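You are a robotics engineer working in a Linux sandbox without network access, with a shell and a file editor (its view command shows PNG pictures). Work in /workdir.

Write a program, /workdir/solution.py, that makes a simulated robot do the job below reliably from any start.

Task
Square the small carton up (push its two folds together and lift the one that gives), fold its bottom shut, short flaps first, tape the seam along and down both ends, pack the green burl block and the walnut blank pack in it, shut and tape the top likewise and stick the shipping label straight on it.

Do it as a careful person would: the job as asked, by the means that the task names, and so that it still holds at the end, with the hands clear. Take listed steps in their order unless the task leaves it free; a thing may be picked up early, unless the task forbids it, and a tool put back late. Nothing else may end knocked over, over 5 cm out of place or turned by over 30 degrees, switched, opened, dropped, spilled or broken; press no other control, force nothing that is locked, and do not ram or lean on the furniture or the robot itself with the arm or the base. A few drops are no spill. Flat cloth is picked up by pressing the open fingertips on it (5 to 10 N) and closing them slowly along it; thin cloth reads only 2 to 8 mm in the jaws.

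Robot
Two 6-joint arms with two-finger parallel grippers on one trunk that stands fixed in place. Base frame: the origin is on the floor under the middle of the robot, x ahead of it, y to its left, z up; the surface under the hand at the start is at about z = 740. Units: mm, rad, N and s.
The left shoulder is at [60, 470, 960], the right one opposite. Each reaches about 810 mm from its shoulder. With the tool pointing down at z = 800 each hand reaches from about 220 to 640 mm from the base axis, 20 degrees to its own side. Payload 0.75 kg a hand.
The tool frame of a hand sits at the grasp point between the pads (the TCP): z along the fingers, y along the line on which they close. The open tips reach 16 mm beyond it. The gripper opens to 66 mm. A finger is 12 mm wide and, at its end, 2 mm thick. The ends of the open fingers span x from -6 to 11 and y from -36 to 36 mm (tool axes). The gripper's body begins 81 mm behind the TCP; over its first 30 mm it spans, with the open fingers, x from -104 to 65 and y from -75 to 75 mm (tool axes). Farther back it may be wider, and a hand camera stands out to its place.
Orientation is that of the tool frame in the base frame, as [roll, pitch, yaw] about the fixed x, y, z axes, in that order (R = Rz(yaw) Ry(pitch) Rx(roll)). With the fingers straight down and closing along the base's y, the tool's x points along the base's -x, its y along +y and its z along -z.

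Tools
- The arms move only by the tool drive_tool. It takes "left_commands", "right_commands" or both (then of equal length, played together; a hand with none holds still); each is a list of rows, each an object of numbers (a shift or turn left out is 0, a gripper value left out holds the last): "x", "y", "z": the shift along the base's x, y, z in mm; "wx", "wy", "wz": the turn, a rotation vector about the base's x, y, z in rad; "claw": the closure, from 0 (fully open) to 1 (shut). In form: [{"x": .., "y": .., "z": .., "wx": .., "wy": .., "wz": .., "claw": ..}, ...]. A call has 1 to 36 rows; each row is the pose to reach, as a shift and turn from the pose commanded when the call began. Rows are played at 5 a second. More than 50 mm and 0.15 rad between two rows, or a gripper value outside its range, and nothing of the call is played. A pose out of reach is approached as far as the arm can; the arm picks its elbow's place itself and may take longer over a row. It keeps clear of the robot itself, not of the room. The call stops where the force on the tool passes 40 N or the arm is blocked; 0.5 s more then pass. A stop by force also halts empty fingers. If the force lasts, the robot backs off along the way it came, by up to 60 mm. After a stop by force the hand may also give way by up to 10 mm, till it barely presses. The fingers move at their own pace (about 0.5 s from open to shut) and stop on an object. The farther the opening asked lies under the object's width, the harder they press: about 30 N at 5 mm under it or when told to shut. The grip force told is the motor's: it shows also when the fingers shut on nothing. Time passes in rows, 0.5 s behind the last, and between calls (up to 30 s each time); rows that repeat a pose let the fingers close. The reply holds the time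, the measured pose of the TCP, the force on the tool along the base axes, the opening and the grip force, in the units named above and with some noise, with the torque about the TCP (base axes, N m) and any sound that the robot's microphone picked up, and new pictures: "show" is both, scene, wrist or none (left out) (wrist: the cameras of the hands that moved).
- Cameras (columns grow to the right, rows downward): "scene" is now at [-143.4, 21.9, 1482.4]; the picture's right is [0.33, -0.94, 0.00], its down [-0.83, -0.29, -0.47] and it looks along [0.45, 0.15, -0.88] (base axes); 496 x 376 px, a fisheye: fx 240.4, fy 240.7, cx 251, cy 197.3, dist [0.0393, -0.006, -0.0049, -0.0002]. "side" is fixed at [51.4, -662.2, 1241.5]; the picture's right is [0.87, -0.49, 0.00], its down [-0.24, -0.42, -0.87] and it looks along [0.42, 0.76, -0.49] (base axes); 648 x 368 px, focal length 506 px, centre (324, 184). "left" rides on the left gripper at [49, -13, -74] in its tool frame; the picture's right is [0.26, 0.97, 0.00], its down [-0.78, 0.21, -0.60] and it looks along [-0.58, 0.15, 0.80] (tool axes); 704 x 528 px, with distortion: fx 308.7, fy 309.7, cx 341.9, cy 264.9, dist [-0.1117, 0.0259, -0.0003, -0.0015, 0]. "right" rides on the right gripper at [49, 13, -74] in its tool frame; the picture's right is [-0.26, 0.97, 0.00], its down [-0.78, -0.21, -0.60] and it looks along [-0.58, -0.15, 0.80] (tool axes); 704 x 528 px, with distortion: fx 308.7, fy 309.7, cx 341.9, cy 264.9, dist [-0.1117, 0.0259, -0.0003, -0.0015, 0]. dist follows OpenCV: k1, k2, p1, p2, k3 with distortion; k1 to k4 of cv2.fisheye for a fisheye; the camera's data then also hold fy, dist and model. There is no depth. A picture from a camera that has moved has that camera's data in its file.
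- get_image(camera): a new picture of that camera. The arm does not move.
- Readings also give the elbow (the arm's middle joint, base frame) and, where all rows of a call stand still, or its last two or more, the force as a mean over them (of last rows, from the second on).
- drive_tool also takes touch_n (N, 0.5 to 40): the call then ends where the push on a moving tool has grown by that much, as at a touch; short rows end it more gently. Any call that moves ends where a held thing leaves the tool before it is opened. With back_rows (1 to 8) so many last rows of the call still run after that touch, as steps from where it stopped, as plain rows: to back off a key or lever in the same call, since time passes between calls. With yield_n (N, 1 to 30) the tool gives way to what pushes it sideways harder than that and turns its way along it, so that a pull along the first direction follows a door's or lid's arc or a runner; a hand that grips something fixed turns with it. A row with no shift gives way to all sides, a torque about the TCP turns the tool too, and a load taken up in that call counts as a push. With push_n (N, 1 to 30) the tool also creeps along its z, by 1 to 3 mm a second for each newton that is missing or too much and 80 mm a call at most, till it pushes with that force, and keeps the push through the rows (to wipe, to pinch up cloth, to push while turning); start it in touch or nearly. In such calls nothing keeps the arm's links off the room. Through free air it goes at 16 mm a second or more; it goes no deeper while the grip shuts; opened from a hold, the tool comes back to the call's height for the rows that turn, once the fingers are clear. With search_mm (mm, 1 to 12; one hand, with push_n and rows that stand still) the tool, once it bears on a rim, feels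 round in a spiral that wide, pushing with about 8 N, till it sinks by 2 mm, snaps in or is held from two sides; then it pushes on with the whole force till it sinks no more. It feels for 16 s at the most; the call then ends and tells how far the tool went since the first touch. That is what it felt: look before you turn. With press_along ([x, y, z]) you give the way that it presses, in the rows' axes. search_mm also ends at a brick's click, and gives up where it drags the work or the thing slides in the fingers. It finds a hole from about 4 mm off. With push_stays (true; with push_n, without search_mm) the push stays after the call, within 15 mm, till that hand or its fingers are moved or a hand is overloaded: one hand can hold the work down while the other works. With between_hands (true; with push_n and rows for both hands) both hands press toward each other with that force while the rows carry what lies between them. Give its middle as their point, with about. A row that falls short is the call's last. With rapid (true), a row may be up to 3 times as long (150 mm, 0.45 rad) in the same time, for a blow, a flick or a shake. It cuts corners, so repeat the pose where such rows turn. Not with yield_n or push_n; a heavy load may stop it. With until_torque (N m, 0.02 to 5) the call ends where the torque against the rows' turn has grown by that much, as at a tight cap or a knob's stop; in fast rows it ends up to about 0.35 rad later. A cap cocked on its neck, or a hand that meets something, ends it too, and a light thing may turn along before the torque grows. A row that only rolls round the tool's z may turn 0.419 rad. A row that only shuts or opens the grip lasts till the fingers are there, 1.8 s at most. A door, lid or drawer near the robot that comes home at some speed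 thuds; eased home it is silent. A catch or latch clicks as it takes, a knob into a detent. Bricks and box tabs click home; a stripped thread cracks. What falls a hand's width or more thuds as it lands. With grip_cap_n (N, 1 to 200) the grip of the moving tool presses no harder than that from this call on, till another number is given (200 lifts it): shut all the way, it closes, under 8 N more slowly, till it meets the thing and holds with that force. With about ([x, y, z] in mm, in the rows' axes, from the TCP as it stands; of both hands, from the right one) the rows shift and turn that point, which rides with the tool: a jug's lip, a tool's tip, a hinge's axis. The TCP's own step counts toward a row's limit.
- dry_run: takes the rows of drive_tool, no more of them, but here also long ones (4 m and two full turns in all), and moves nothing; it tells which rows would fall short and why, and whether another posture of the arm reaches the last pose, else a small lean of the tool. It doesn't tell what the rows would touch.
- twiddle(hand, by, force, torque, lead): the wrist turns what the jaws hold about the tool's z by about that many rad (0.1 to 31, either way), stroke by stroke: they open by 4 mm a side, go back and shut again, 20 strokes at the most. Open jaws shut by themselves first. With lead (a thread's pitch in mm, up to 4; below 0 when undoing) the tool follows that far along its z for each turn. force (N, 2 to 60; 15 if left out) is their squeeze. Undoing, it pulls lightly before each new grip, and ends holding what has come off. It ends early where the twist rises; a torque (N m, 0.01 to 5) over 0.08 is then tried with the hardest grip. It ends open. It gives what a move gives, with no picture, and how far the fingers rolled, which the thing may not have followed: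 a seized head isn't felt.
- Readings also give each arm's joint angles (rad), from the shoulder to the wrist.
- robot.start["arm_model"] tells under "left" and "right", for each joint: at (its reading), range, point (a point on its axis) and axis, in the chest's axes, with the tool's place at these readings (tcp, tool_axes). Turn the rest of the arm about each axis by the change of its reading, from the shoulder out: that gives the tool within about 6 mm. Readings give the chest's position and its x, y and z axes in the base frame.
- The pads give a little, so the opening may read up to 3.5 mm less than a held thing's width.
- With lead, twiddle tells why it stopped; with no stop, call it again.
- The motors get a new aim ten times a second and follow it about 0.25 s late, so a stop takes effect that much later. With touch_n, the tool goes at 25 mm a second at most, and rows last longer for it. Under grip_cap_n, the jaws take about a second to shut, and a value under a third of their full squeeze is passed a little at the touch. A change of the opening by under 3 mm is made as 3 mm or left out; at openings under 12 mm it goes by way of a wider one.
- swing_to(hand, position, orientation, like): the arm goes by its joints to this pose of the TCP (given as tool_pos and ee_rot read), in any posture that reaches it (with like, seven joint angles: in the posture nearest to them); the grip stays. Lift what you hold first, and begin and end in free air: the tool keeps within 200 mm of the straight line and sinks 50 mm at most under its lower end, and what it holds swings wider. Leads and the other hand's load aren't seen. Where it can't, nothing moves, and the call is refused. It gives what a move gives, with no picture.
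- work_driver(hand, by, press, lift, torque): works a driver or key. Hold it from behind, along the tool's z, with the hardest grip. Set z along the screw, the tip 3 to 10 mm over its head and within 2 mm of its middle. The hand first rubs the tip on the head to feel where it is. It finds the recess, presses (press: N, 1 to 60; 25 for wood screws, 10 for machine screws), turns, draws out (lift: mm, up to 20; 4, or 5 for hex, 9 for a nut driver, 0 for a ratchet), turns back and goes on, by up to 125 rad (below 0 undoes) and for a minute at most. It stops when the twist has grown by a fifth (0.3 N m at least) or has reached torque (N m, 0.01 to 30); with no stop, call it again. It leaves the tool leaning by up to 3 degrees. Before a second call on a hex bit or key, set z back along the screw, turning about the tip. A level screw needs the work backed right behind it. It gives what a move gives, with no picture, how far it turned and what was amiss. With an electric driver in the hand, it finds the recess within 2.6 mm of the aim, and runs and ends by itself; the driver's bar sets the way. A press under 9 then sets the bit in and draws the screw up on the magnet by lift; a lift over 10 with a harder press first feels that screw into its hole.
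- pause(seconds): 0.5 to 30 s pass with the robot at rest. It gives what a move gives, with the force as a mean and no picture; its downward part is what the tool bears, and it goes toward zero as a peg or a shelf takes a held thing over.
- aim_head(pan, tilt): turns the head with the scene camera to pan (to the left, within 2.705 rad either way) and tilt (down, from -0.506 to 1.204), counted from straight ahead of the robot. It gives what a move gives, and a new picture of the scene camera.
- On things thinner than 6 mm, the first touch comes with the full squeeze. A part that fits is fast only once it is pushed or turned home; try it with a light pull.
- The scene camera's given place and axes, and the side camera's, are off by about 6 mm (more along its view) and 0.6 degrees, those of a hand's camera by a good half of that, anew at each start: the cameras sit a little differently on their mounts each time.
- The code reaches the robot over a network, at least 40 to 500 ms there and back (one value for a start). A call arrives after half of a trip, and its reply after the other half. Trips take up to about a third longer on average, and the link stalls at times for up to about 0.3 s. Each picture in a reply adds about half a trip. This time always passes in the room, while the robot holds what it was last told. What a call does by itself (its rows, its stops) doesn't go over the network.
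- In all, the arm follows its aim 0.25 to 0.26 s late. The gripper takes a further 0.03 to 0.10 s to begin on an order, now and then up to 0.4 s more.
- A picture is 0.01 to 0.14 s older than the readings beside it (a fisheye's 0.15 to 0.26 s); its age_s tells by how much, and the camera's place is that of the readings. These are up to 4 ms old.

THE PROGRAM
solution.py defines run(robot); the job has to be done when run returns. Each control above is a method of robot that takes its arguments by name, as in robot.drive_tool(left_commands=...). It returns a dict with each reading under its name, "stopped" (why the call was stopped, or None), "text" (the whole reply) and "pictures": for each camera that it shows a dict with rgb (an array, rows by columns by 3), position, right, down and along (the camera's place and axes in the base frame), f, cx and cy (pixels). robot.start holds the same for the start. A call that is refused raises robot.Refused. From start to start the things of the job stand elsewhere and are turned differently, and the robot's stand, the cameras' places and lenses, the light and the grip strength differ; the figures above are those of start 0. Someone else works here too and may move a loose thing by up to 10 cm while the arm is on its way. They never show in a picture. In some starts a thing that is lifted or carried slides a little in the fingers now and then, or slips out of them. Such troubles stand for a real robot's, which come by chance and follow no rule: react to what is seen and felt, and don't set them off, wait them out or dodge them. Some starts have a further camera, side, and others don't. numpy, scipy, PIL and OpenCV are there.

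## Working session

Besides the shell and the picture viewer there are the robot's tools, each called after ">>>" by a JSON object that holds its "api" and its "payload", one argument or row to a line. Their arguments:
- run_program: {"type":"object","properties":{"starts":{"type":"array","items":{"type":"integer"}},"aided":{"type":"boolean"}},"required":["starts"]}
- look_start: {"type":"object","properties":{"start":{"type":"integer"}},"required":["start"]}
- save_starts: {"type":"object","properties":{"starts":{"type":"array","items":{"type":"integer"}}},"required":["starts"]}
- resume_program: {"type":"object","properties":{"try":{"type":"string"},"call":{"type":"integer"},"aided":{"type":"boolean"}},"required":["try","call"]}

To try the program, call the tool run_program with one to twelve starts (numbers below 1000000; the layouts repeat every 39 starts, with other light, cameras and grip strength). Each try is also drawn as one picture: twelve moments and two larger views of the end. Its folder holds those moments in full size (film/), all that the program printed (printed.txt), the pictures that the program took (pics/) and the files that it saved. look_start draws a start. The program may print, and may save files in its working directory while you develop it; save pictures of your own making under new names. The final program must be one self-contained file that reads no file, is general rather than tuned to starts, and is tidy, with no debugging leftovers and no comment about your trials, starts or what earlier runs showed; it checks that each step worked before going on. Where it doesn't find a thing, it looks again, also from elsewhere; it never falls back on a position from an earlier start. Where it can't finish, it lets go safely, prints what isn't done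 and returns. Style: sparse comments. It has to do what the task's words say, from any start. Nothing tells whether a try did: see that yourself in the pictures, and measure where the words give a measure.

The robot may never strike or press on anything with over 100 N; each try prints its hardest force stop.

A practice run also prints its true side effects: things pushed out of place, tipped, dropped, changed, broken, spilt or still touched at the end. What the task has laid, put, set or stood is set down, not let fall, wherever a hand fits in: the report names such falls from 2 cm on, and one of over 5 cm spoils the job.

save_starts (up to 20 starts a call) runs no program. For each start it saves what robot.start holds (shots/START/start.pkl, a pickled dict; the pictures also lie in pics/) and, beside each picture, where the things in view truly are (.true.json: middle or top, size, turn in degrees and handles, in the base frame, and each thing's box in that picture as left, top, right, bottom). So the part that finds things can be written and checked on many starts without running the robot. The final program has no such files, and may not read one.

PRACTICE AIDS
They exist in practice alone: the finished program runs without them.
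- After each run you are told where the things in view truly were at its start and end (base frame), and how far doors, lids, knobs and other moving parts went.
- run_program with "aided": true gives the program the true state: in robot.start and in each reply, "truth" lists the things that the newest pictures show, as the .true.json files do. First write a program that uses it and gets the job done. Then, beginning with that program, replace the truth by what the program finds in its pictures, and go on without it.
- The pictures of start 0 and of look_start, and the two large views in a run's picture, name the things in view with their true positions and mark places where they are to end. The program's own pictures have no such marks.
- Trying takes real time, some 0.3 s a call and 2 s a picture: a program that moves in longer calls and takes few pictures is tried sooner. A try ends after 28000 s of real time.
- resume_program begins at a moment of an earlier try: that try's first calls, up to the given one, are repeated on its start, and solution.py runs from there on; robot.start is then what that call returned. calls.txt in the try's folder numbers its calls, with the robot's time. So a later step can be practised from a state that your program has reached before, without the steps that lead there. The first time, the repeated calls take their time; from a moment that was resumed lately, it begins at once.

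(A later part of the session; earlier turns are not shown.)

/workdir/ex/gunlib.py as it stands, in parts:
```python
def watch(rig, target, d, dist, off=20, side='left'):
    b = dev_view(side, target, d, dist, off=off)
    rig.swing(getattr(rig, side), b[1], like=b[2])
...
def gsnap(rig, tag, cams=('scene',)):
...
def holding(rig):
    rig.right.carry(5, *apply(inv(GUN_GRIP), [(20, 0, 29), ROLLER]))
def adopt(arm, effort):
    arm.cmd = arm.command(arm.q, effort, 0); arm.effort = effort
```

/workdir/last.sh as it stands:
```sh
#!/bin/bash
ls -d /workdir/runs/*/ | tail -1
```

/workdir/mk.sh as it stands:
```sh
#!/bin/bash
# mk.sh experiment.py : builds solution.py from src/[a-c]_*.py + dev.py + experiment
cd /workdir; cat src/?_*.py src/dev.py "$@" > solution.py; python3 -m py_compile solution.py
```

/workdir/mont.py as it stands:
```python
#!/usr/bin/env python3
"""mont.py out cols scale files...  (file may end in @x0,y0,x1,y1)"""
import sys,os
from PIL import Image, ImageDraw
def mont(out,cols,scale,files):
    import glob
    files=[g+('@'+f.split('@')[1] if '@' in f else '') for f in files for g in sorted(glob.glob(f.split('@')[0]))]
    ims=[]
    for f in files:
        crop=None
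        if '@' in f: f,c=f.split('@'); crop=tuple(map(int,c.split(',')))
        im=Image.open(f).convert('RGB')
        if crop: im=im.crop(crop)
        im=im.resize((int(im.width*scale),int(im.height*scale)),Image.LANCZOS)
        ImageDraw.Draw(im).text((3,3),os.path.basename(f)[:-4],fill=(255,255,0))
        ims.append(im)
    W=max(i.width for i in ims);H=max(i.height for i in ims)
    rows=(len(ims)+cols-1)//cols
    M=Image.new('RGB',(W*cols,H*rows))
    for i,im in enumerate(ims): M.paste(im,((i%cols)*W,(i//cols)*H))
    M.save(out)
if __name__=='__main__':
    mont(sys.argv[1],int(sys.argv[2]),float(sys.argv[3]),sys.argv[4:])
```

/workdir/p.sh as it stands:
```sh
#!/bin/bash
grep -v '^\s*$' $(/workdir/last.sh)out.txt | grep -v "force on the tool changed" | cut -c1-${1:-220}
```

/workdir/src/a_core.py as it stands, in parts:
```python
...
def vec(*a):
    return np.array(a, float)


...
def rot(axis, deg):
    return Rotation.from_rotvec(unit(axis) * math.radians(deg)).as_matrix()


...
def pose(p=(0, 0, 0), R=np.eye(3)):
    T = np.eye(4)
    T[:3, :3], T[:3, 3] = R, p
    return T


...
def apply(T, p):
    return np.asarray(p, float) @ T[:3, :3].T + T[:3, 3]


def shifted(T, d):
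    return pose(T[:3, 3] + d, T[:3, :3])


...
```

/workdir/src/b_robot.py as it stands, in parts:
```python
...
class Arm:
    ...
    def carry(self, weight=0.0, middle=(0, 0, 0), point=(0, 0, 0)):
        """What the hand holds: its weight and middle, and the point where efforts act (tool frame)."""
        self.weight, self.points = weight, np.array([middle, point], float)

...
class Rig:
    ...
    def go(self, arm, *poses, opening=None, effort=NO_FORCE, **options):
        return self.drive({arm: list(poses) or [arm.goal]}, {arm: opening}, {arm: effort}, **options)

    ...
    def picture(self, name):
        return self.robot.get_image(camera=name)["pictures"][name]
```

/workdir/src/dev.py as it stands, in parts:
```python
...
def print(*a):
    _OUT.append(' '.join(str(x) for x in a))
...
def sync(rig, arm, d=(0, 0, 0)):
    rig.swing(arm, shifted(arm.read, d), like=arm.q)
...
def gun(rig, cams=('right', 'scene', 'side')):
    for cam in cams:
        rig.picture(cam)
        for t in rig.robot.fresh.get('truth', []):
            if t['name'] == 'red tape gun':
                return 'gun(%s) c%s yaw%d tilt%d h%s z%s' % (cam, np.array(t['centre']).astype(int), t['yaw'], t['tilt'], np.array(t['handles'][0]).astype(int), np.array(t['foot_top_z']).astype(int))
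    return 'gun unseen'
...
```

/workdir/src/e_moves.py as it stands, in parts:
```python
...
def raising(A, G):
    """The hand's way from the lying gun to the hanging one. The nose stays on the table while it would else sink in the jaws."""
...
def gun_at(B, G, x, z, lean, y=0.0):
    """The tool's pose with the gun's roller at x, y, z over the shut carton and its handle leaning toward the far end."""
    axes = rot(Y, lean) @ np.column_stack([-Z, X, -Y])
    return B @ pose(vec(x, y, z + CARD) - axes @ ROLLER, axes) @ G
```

>>> {"api": "resume_program", "payload": {
  "try": "057_start32",
  "call": 180,
  "aided": true
}}

```text
start 32: the program ran to its end; ended at 332 s after 23 calls; force stops 0; side effects: ship gun is still touched; picture: runs/058_start32/film.png
truly, at the start (base frame, mm): small carton middle [417.0, -20.0, 742.0], turned -84.0 degrees; green burl block middle [390.0, 190.0, 757.0], turned -5.0 degrees; small carton inside top [373.0, -24.0, 818.0], turned -84.0 degrees; walnut blank pack middle [404.0, 340.0, 751.0], turned 96.0 degrees; shipping label middle [584.0, 305.0, 815.0], turned -118.0 degrees; small carton front bottom flap middle [329.0, -29.0, 742.0], turned to 0.0 degrees (shut 90.0, open 0.0); small carton left bottom flap middle [329.0, 6.0, 748.0], turned to 0.0 degrees (shut 90.0, open 0.0); small carton back bottom flap middle [345.0, -178.0, 751.0], turned to 0.0 degrees (shut 90.0, open 0.0); small carton left wall middle [413.0, 15.0, 748.0], turned to 2.0 degrees (shut 90.0, open 0.0); maple pen blank middle [397.0, 465.0, 785.0], turned -90.0 degrees; small carton back wall middle [433.0, -169.0, 751.0], turned to 178.0 degrees (shut 90.0, open 0.0); maple pen blank middle [397.0, 510.0,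 785.0], turned -90.0 degrees; label feeder middle [607.0, 292.0, 777.0], turned -118.0 degrees; blue sealing ring middle [331.0, 481.0, 767.0], turned -90.0 degrees; small carton left top flap middle [498.0, 24.0, 748.0], turned to 0.0 degrees (shut 90.0, open 0.0); small carton front top flap middle [505.0, -10.0, 742.0], turned to 0.0 degrees (shut 90.0, open 0.0)
truly, at the end (base frame, mm): small carton middle [352.0, -146.0, 866.0], turned -29.0 degrees; green burl block middle [390.0, 190.0, 757.0], turned -5.0 degrees; small carton inside top [389.0, -79.0, 911.0], turned -29.0 degrees; walnut blank pack middle [404.0, 340.0, 751.0], turned 96.0 degrees; shipping label middle [584.0, 305.0, 815.0], turned -118.0 degrees; red tape gun middle [227.0, 3.0, 994.0], turned -32.0 degrees; small carton left bottom flap middle [324.0, -43.0, 913.0], turned to 90.0 degrees (shut 90.0, open 0.0); small carton left wall middle [291.0, -25.0, 866.0], turned to 89.9 degrees (shut 90.0, open 0.0); small carton back bottom flap middle [407.0, -45.0, 917.0], turned to 90.3 degrees (shut 90.0, open 0.0); small carton back wall middle [426.0, -12.0, 866.0], turned to 90.1 degrees (shut 90.0, open 0.0); small carton front bottom flap middle [370.0, -113.0, 917.0], turned to 90.2 degrees (shut 90.0, open 0.0); small carton left top flap middle [291.0, -25.0, 782.0], turned to 0.0 degrees (shut 90.0, open 0.0); small carton back top flap middle [426.0, -12.0, 778.0], turned to 0.5 degrees (shut 90.0, open 0.0); small carton right bottom flap middle [453.0, -115.0, 913.0], turned to 90.0 degrees (shut 90.0, open 0.0); small carton front top flap middle [352.0, -146.0, 778.0], turned to 0.3 degrees (shut 90.0, open 0.0); label feeder middle [607.0, 292.0, 777.0], turned -118.0 degrees
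truly, parts that move: small carton front bottom flap turns from 90 (shut) to 0 (open) degrees: 0 at the start, 0 to 90.3 on the way, 90.2 at the end; small carton left bottom flap turns from 90 (shut) to 0 (open) degrees: 0 at the start, 0 to 90 on the way, 90 at the end; small carton back bottom flap turns from 90 (shut) to 0 (open) degrees: 0 at the start, 0 to 90.3 on the way, 90.3 at the end; small carton left wall turns from 90 (shut) to 0 (open) degrees: 2 at the start, 2 to 90 on the way, 89.9 at the end; small carton back wall turns from 90 (shut) to 0 (open) degrees: 178 at the start, 90 to 178 on the way, 90.1 at the end; small carton left top flap turns from 90 (shut) to 0 (open) degrees: 0 at the start, 0 to 0 on the way, 0 at the end; small carton front top flap turns from 90 (shut) to 0 (open) degrees: 0 at the start, 0 to 5.3 on the way, 0.3 at the end; small carton right bottom flap turns from 90 (shut) to 0 (open) degrees: 90 at the start, 90 to 90 on the way, 90 at the end
```

```bash
cd /workdir; ./p.sh; ls runs/058*/pics/*.png | tail -7 | xargs -n1 basename | tr '\n' ' '; tail -1 runs/058*/calls.txt
```

```text
[2] above: box [393 -96] -30.9 | roller [-123   -1  -71] lean -59 roll -1 | grip [-37 -10  28] phi 47 pry 3 g22.0 | e[0 0 0] F[-2 -2 -4] M[ 2 70  1]
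[6] tilt -50: box [393 -96] -30.9 | roller [-124   -2  -73] lean -50 roll -1 | grip [-38  -9  28] phi 47 pry 5 g22.1 | e[ 2  1 -6] F[-6  3 -3] M[ 6 66 -1]
[8] tilt -42: box [393 -96] -30.9 | roller [-124   -4  -70] lean -43 roll -1 | grip [-38  -9  28] phi 46 pry 4 g22.3 | e[ 1  1 -4] F[-6  2 -4] M[-2 43 -8]
[10] tilt -34: box [393 -96] -30.9 | roller [-132   -3  -68] lean -35 roll -1 | grip [-39  -8  28] phi 46 pry 4 g22.3 | e[-3  1  0] F[-8  2 -2] M[ 9 55 -3]
[12] tilt -26: box [394 -94] -30.8 | roller [-143   -4  -65] lean -26 roll -1 | grip [-40  -7  28] phi 45 pry 5 g22.3 | e[-6  2  5] F[-8  3  0] M[ 0 62 -6]
[14] pull: box [395 -94] -30.9 | roller [-146   -3  -68] lean -26 roll -1 | grip [-39  -7  28] phi 44 pry 5 g22.3 | e[-8  4 15] F[-9  0  6] M[-13  60 -10]
  [15] heard: snap
[17] away: box [395 -94] -30.9 | roller [-179   -4  -75] lean -25 roll -0 | grip [-40  -7  29] phi 47 pry 4 g22.1 | e[ 0 -1 -1] F[ 1 -2 -4] M[ 1 14  1]
[20] left off: box [389 -79] -28.9 | roller [-167   -7  -75] lean -25 roll -1 | grip [-40  -7  29] phi 47 pry 4 g22.1 | e[ 0 -1 -1] F[ 1 -2 -6] M[ 1 17  6]
[23] watch: box [389 -79] -28.9 | roller [-167   -7  -75] lean -25 roll -1 | grip [-40  -7  29] phi 47 pry 4 g22.0 | e[ 0 -1 -1] F[ 1 -3 -4] M[ 1 17  9]
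238_scene.png 240_scene.png 241_side.png 243_scene.png 244_side.png 246_scene.png 247_left.png 203 331.6 s get_image
```

```bash
cd /workdir; python3 mont.py v/a.png 2 1.3 "runs/058*/pics/247_left.png" "runs/058*/pics/244_side.png@330,60,600,300" 
```

```text
(no output)
```

View /workdir/v/a.png

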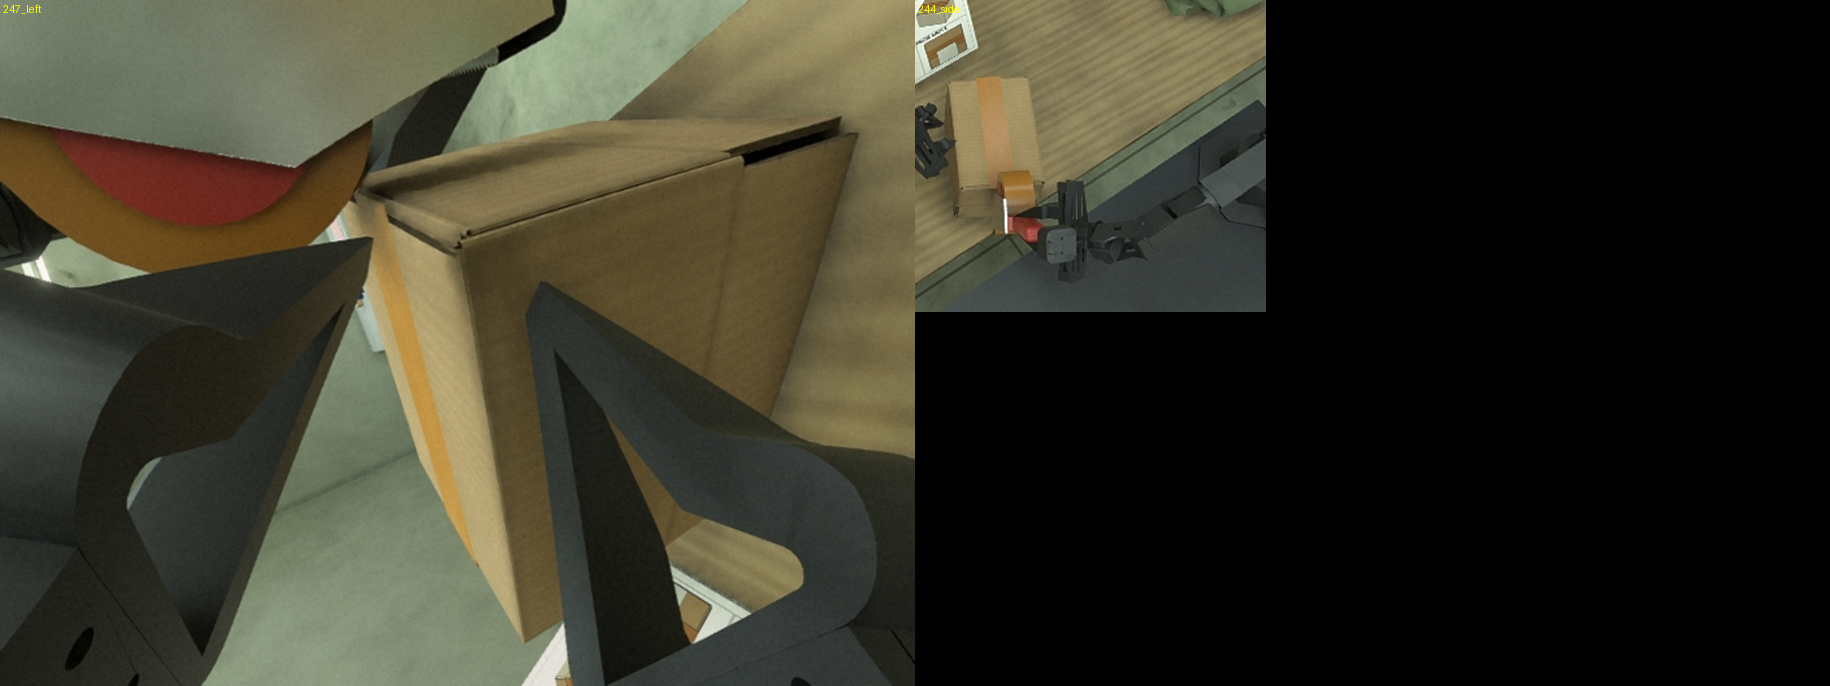

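```bash
cd /workdir
cat >> src/e_moves.py <<'EOF'


def put_gun(rig, A, G):
    R, way = rig.right, raising(A, G)
    rig.go(R, shifted(way[-1], 130 * Z), *way[:6:-1])
    R.carry(3)
    rig.go(R, *way[6::-1], speed=100)
    R.carry()
    rig.go(R, shifted(way[0], -2 * Z))
    rig.go(R, opening=50, hold=2)
    rig.go(R, shifted(way[0], 80 * Z))
EOF
cat > ex/j2.py <<'EOF'
def experiment(rig):
    L, R = rig.left, rig.right
    holding(rig)
    sync(rig, R); sync(rig, L)
    B, G = gsnap(rig, 'now', ('scene', 'side'))
    rig.go(L, shifted(L.goal, 150 * Y + 80 * Z))
    rig.go(R, gun_at(B, G, -185, 40, -25), gun_at(B, G, -100, 60, 0, -150))
    put_gun(rig, pose((440, -540, 740), rot(Z, -125)), G)
    print(gun(rig))
    rig.go(R, shifted(R.goal, 150 * Z))
    watch(rig, apply(B, (113, 0, -40)), B[:3, :3] @ vec(0.8, -0.6, 0.5), 190, side='right')
    rig.picture('right')
    rig.go(R, shifted(R.goal, 100 * Z - 150 * Y))
    watch(rig, apply(B, (-113, 0, -40)), B[:3, :3] @ vec(-1, 0.3, 0.6), 200)
    rig.picture('left'); rig.picture('scene')
EOF
./mk.sh ex/gunlib.py ex/j2.py
```

```text
(no output)
```

>>> {"api": "resume_program", "payload": {
  "try": "058_start32",
  "call": 203,
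  "aided": true
}}

```text
start 32: the program ran to its end; ended at 364 s after 19 calls; force stops 0; side effects: none; picture: runs/059_start32/film.png
truly, at the start (base frame, mm): small carton middle [417.0, -20.0, 742.0], turned -84.0 degrees; green burl block middle [390.0, 190.0, 757.0], turned -5.0 degrees; small carton inside top [373.0, -24.0, 818.0], turned -84.0 degrees; walnut blank pack middle [404.0, 340.0, 751.0], turned 96.0 degrees; shipping label middle [584.0, 305.0, 815.0], turned -118.0 degrees; small carton front bottom flap middle [329.0, -29.0, 742.0], turned to 0.0 degrees (shut 90.0, open 0.0); small carton left bottom flap middle [329.0, 6.0, 748.0], turned to 0.0 degrees (shut 90.0, open 0.0); small carton back bottom flap middle [345.0, -178.0, 751.0], turned to 0.0 degrees (shut 90.0, open 0.0); small carton left wall middle [413.0, 15.0, 748.0], turned to 2.0 degrees (shut 90.0, open 0.0); maple pen blank middle [397.0, 465.0, 785.0], turned -90.0 degrees; small carton back wall middle [433.0, -169.0, 751.0], turned to 178.0 degrees (shut 90.0, open 0.0); maple pen blank middle [397.0, 510.0, 785.0], turned -90.0 degrees; label feeder middle [607.0, 292.0, 777.0], turned -118.0 degrees; blue sealing ring middle [331.0, 481.0, 767.0], turned -90.0 degrees; small carton left top flap middle [498.0, 24.0, 748.0], turned to 0.0 degrees (shut 90.0, open 0.0); small carton front top flap middle [505.0, -10.0, 742.0], turned to 0.0 degrees (shut 90.0, open 0.0)
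truly, at the end (base frame, mm): small carton middle [352.0, -146.0, 866.0], turned -29.0 degrees; green burl block middle [390.0, 190.0, 757.0], turned -5.0 degrees; small carton inside top [389.0, -79.0, 911.0], turned -29.0 degrees; walnut blank pack middle [404.0, 340.0, 751.0], turned 96.0 degrees; shipping label middle [584.0, 305.0, 815.0], turned -118.0 degrees; small carton left wall middle [291.0, -25.0, 866.0], turned to 89.9 degrees (shut 90.0, open 0.0); small carton left bottom flap middle [324.0, -43.0, 913.0], turned to 90.0 degrees (shut 90.0, open 0.0); small carton left top flap middle [291.0, -25.0, 782.0], turned to 0.0 degrees (shut 90.0, open 0.0); small carton back bottom flap middle [407.0, -45.0, 917.0], turned to 90.3 degrees (shut 90.0, open 0.0); small carton front bottom flap middle [370.0, -113.0, 917.0], turned to 90.2 degrees (shut 90.0, open 0.0); small carton back wall middle [426.0, -12.0, 866.0], turned to 90.1 degrees (shut 90.0, open 0.0); small carton back top flap middle [426.0, -12.0, 778.0], turned to 0.5 degrees (shut 90.0, open 0.0); small carton right bottom flap middle [453.0, -115.0, 913.0], turned to 90.0 degrees (shut 90.0, open 0.0); small carton right wall middle [487.0, -133.0, 866.0], turned to 89.9 degrees (shut 90.0, open 0.0); small carton front top flap middle [352.0, -146.0, 778.0], turned to 0.3 degrees (shut 90.0, open 0.0); small carton right top flap middle [487.0, -133.0, 782.0], turned to 0.2 degrees (shut 90.0, open 0.0)
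truly, parts that move: small carton front bottom flap turns from 90 (shut) to 0 (open) degrees: 0 at the start, 0 to 90.3 on the way, 90.2 at the end; small carton left bottom flap turns from 90 (shut) to 0 (open) degrees: 0 at the start, 0 to 90 on the way, 90 at the end; small carton back bottom flap turns from 90 (shut) to 0 (open) degrees: 0 at the start, 0 to 90.3 on the way, 90.3 at the end; small carton left wall turns from 90 (shut) to 0 (open) degrees: 2 at the start, 2 to 89.9 on the way, 89.9 at the end; small carton back wall turns from 90 (shut) to 0 (open) degrees: 178 at the start, 90.1 to 178 on the way, 90.1 at the end; small carton left top flap turns from 90 (shut) to 0 (open) degrees: 0 at the start, 0 to 0 on the way, 0 at the end; small carton front top flap turns from 90 (shut) to 0 (open) degrees: 0 at the start, 0 to 2.7 on the way, 0.3 at the end; small carton right bottom flap turns from 90 (shut) to 0 (open) degrees: 90 at the start, 90 to 90 on the way, 90 at the end
```

```bash
cd /workdir; ./p.sh; f=$(ls runs/059*/pics/*.png | tail -3); tail -1 runs/059*/calls.txt; python3 mont.py v/a.png 3 0.9 $f
```

```text
[4] now: box [389 -79] -28.9 | roller [-166   -7  -75] lean -25 roll -1 | grip [-40  -7  29] phi 47 pry 3 g22.0 | e[0 0 0] F[ 0  0 -4] M[ 2 17  1]
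gun(right) c[ 446 -551  769] yaw-122 tilt0 h[ 480 -463  769] z[740 798]
222 364.0 s get_image
```

View /workdir/v/a.png

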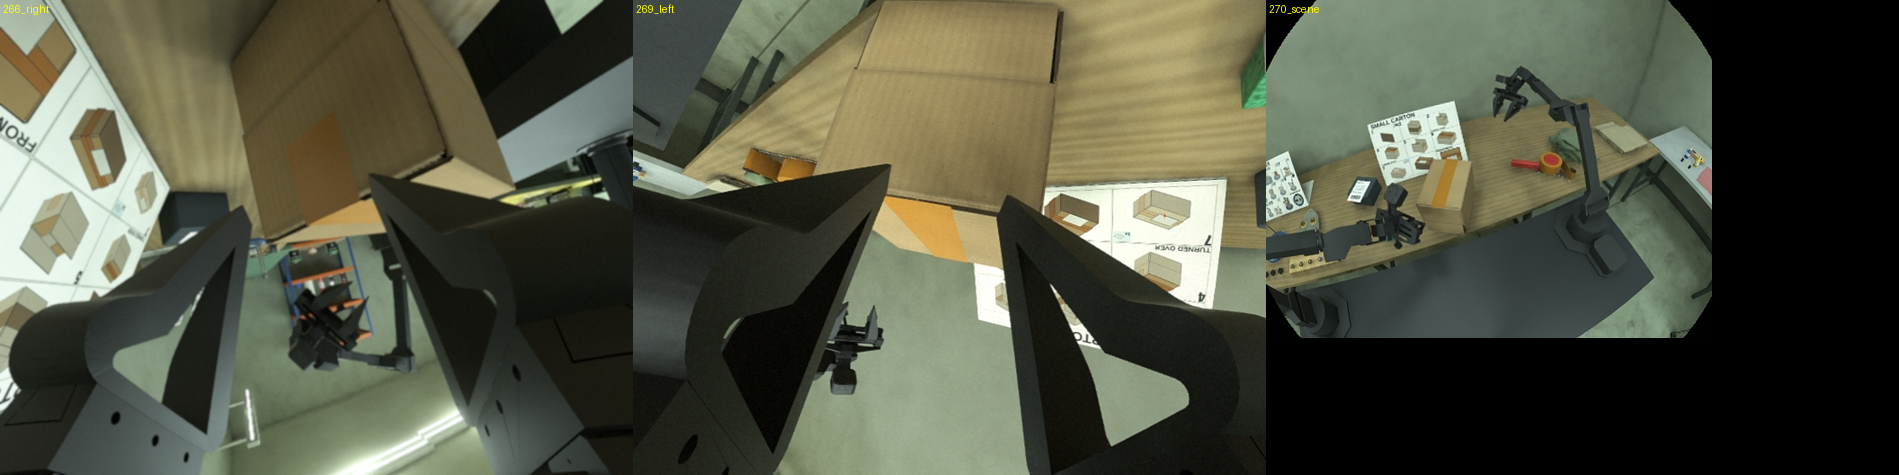

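```bash
cd /workdir
cat > ex/j3.py <<'EOF'
def experiment(rig):
    L, R = rig.left, rig.right
    holding(rig)
    adopt(L, -14 * Z)
    sync(rig, R)
    B, G = gsnap(rig, 'now', ('scene', 'side'))
    ex = B[:3, 0]
    P = lambda x, z, lean: gun_at(B, G, x, z, lean)
    rig.go(R, P(-134, -10, -64), P(-126, -10, -64), speed=30)
    gsnap(rig, 'touch')
    for k, f in enumerate((5, 7, 9, 11, 13, 15, 17)):
        rig.go(R, effort=f * ex)
        rig.go(R, P(-126, -18 - 8 * k, -64), effort=f * ex, speed=20)
        gsnap(rig, 'N %d' % f)
    rig.go(R, P(-127, -66, -42), P(-135, -66, -26), effort=8 * ex, speed=30, spin=0.4)
    gsnap(rig, 'tilted')
    rig.go(R, P(-175, -66, -26), speed=40)
    rig.go(R, P(-185, 40, -25), gun_at(B, G, -100, 60, 0, -200))
    gsnap(rig, 'away', ('scene', 'side'))
EOF
./mk.sh ex/gunlib.py ex/j3.py
```

```text
(no output)
```

>>> {"api": "resume_program", "payload": {
  "try": "057_start32",
  "call": 177,
  "aided": true
}}

```text
start 32: the program ran to its end; ended at 339 s after 32 calls; force stops 0; side effects: ship carton back bottom is still touched; ship gun is still touched; picture: runs/060_start32/film.png
truly, at the start (base frame, mm): small carton middle [417.0, -20.0, 742.0], turned -84.0 degrees; green burl block middle [390.0, 190.0, 757.0], turned -5.0 degrees; small carton inside top [373.0, -24.0, 818.0], turned -84.0 degrees; walnut blank pack middle [404.0, 340.0, 751.0], turned 96.0 degrees; shipping label middle [584.0, 305.0, 815.0], turned -118.0 degrees; small carton front bottom flap middle [329.0, -29.0, 742.0], turned to 0.0 degrees (shut 90.0, open 0.0); small carton left bottom flap middle [329.0, 6.0, 748.0], turned to 0.0 degrees (shut 90.0, open 0.0); small carton back bottom flap middle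 [345.0, -178.0, 751.0], turned to 0.0 degrees (shut 90.0, open 0.0); small carton left wall middle [413.0, 15.0, 748.0], turned to 2.0 degrees (shut 90.0, open 0.0); maple pen blank middle [397.0, 465.0, 785.0], turned -90.0 degrees; small carton back wall middle [433.0, -169.0, 751.0], turned to 178.0 degrees (shut 90.0, open 0.0); maple pen blank middle [397.0, 510.0, 785.0], turned -90.0 degrees; label feeder middle [607.0, 292.0, 777.0], turned -118.0 degrees; blue sealing ring middle [331.0, 481.0, 767.0], turned -90.0 degrees; small carton left top flap middle [498.0, 24.0, 748.0], turned to 0.0 degrees (shut 90.0, open 0.0); small carton front top flap middle [505.0, -10.0, 742.0], turned to 0.0 degrees (shut 90.0, open 0.0)
truly, at the end (base frame, mm): small carton middle [373.0, -171.0, 866.0], turned -28.0 degrees; green burl block middle [390.0, 190.0, 757.0], turned -5.0 degrees; small carton inside top [409.0, -103.0, 911.0], turned -28.0 degrees; walnut blank pack middle [404.0, 340.0, 751.0], turned 96.0 degrees; shipping label middle [584.0, 305.0, 815.0], turned -118.0 degrees; small carton back bottom flap middle [427.0, -69.0, 917.0], turned to 90.3 degrees (shut 90.0, open 0.0); small carton back wall middle [445.0, -35.0, 866.0], turned to 90.1 degrees (shut 90.0, open 0.0); red tape gun middle [250.0, -243.0, 1119.0], turned 38.0 degrees; small carton left bottom flap middle [344.0, -68.0, 913.0], turned to 90.0 degrees (shut 90.0, open 0.0); small carton front bottom flap middle [391.0, -137.0, 917.0], turned to 90.2 degrees (shut 90.0, open 0.0); small carton right bottom flap middle [474.0, -137.0, 913.0], turned to 90.0 degrees (shut 90.0, open 0.0); small carton left wall middle [311.0, -50.0, 866.0], turned to 89.9 degrees (shut 90.0,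 open 0.0); small carton back top flap middle [445.0, -35.0, 778.0], turned to 0.2 degrees (shut 90.0, open 0.0); small carton right wall middle [508.0, -155.0, 866.0], turned to 89.9 degrees (shut 90.0, open 0.0); small carton left top flap middle [311.0, -50.0, 782.0], turned to 0.0 degrees (shut 90.0, open 0.0); small carton front top flap middle [373.0, -170.0, 778.0], turned to 0.7 degrees (shut 90.0, open 0.0)
truly, parts that move: small carton front bottom flap turns from 90 (shut) to 0 (open) degrees: 0 at the start, 0 to 90.3 on the way, 90.2 at the end; small carton left bottom flap turns from 90 (shut) to 0 (open) degrees: 0 at the start, 0 to 90 on the way, 90 at the end; small carton back bottom flap turns from 90 (shut) to 0 (open) degrees: 0 at the start, 0 to 90.3 on the way, 90.3 at the end; small carton left wall turns from 90 (shut) to 0 (open) degrees: 2 at the start, 2 to 90 on the way, 89.9 at the end; small carton back wall turns from 90 (shut) to 0 (open) degrees: 178 at the start, 90 to 178 on the way, 90.1 at the end; small carton left top flap turns from 90 (shut) to 0 (open) degrees: 0 at the start, 0 to 0 on the way, 0 at the end; small carton front top flap turns from 90 (shut) to 0 (open) degrees: 0 at the start, 0 to 5.3 on the way, 0.7 at the end; small carton right bottom flap turns from 90 (shut) to 0 (open) degrees: 90 at the start, 90 to 90 on the way, 90 at the end
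```

```bash
cd /workdir; ./p.sh; f=$(ls runs/060*/pics/*.png | tail -2); tail -1 runs/060*/calls.txt; set -- $f; python3 mont.py v/a.png 2 2.5 "$1@120,100,320,300" "$2@380,80,580,280"
```

```text
[3] now: box [393 -96] -30.9 | roller [-150    0  -14] lean -57 roll -0 | grip [-36 -10  29] phi 46 pry 3 g22.0 | e[-1  0 -1] F[-2  1 -5] M[ 3 28 -5]
[5] touch: box [393 -96] -30.9 | roller [-127   -2  -15] lean -64 roll -0 | grip [-36 -11  28] phi 46 pry 3 g22.0 | e[-2  0 -6] F[-3  3 -5] M[-5 31 -4]
[8] N 5: box [393 -96] -30.9 | roller [-124    0  -17] lean -64 roll 0 | grip [-36 -11  28] phi 47 pry 3 g22.0 | e[1 0 0] F[-4  0 -2] M[-2 73 -7]
  [10] heard: rip
[11] N 7: box [393 -96] -30.9 | roller [-125   -3  -26] lean -64 roll -1 | grip [-36 -10  28] phi 46 pry 4 g22.1 | e[2 0 1] F[-5  0 -2] M[-1 75 -3]
[14] N 9: box [394 -95] -31.0 | roller [-124   -2  -38] lean -62 roll -1 | grip [-35 -11  29] phi 46 pry 6 g22.9 | e[6 2 0] F[-6  0 -2] M[-5 84 -6]
  [15] heard: rip
[17] N 11: box [394 -95] -30.7 | roller [-123   -1  -48] lean -61 roll -1 | grip [-37 -10  28] phi 46 pry 7 g23.0 | e[8 3 0] F[-9  0 -2] M[ -5 114  -1]
[20] N 13: box [395 -95] -30.6 | roller [-125   -4  -57] lean -61 roll -2 | grip [-36 -10  28] phi 46 pry 7 g23.0 | e[ 8  3 -1] F[-8  0 -3] M[ -7 122   0]
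[23] N 15: box [ 408 -102] -28.4 | roller [-124   -1  -63] lean -62 roll -5 | grip [-37 -11  28] phi 46 pry 7 g23.0 | e[22  5 -1] F[-8  0 -3] M[ -6 116 -11]
[26] N 17: box [ 409 -103] -28.0 | roller [-124   -1  -70] lean -63 roll -5 | grip [-36 -11  28] phi 46 pry 7 g23.0 | e[22  4 -2] F[-9  0 -3] M[ -5 115 -13]
[28] tilted: box [ 409 -103] -28.0 | roller [-147    6  -68] lean -25 roll -1 | grip [-39  -8  29] phi 46 pry 7 g23.0 | e[8 2 2] F[-6  3 -1] M[ 0 37  0]
  [30] heard: snap
[32] away: box [ 409 -103] -28.0 | roller [-121 -190   56] lean -2 roll 3 | grip [-42 -12  29] phi 49 pry 2 g22.0 | e[-1 -1  3] F[ 0  1 -3] M[ 4  8 -2]
209 338.4 s get_image
```

View /workdir/v/a.png

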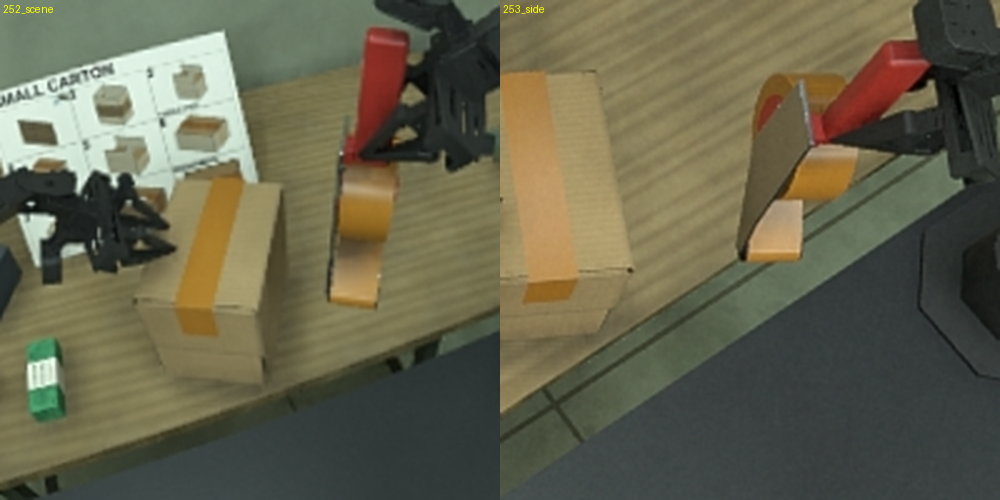

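```bash
cd /workdir && ls && ls src ex && wc -l src/*.py
```

```text
__pycache__
an1.py
an2.py
an3.py
cal_free.pkl
cal_load.pkl
ex
k1.py
last.sh
lg.py
lib.py
mk.sh
mont.py
p.sh
pics
runs
shots
solution.py
src
start0
t1.py
t2.py
t3.py
tab.py
tab2.py
v
ex:
drag.py
e1.py
e2.py
e3.py
e4.py
e5.py
e6.py
e7.py
e8.py
e9.py
erect0.py
f1.py
f2.py
f3.py
f4.py
f5.py
f6.py
f7.py
f8.py
g1.py
g2.py
g3.py
gunlib.py
h1.py
h2.py
h3.py
h4.py
h5.py
h6.py
h7.py
h8.py
i1.py
i2.py
i3.py
i4.py
i5.py
i6.py
i7.py
i8.py
i9.py
j1.py
j2.py
j3.py

src:
a_core.py
b_robot.py
c_carton.py
dev.py
e_moves.py
  203 src/a_core.py
  176 src/b_robot.py
   26 src/c_carton.py
  130 src/dev.py
  285 src/e_moves.py
  820 total
```

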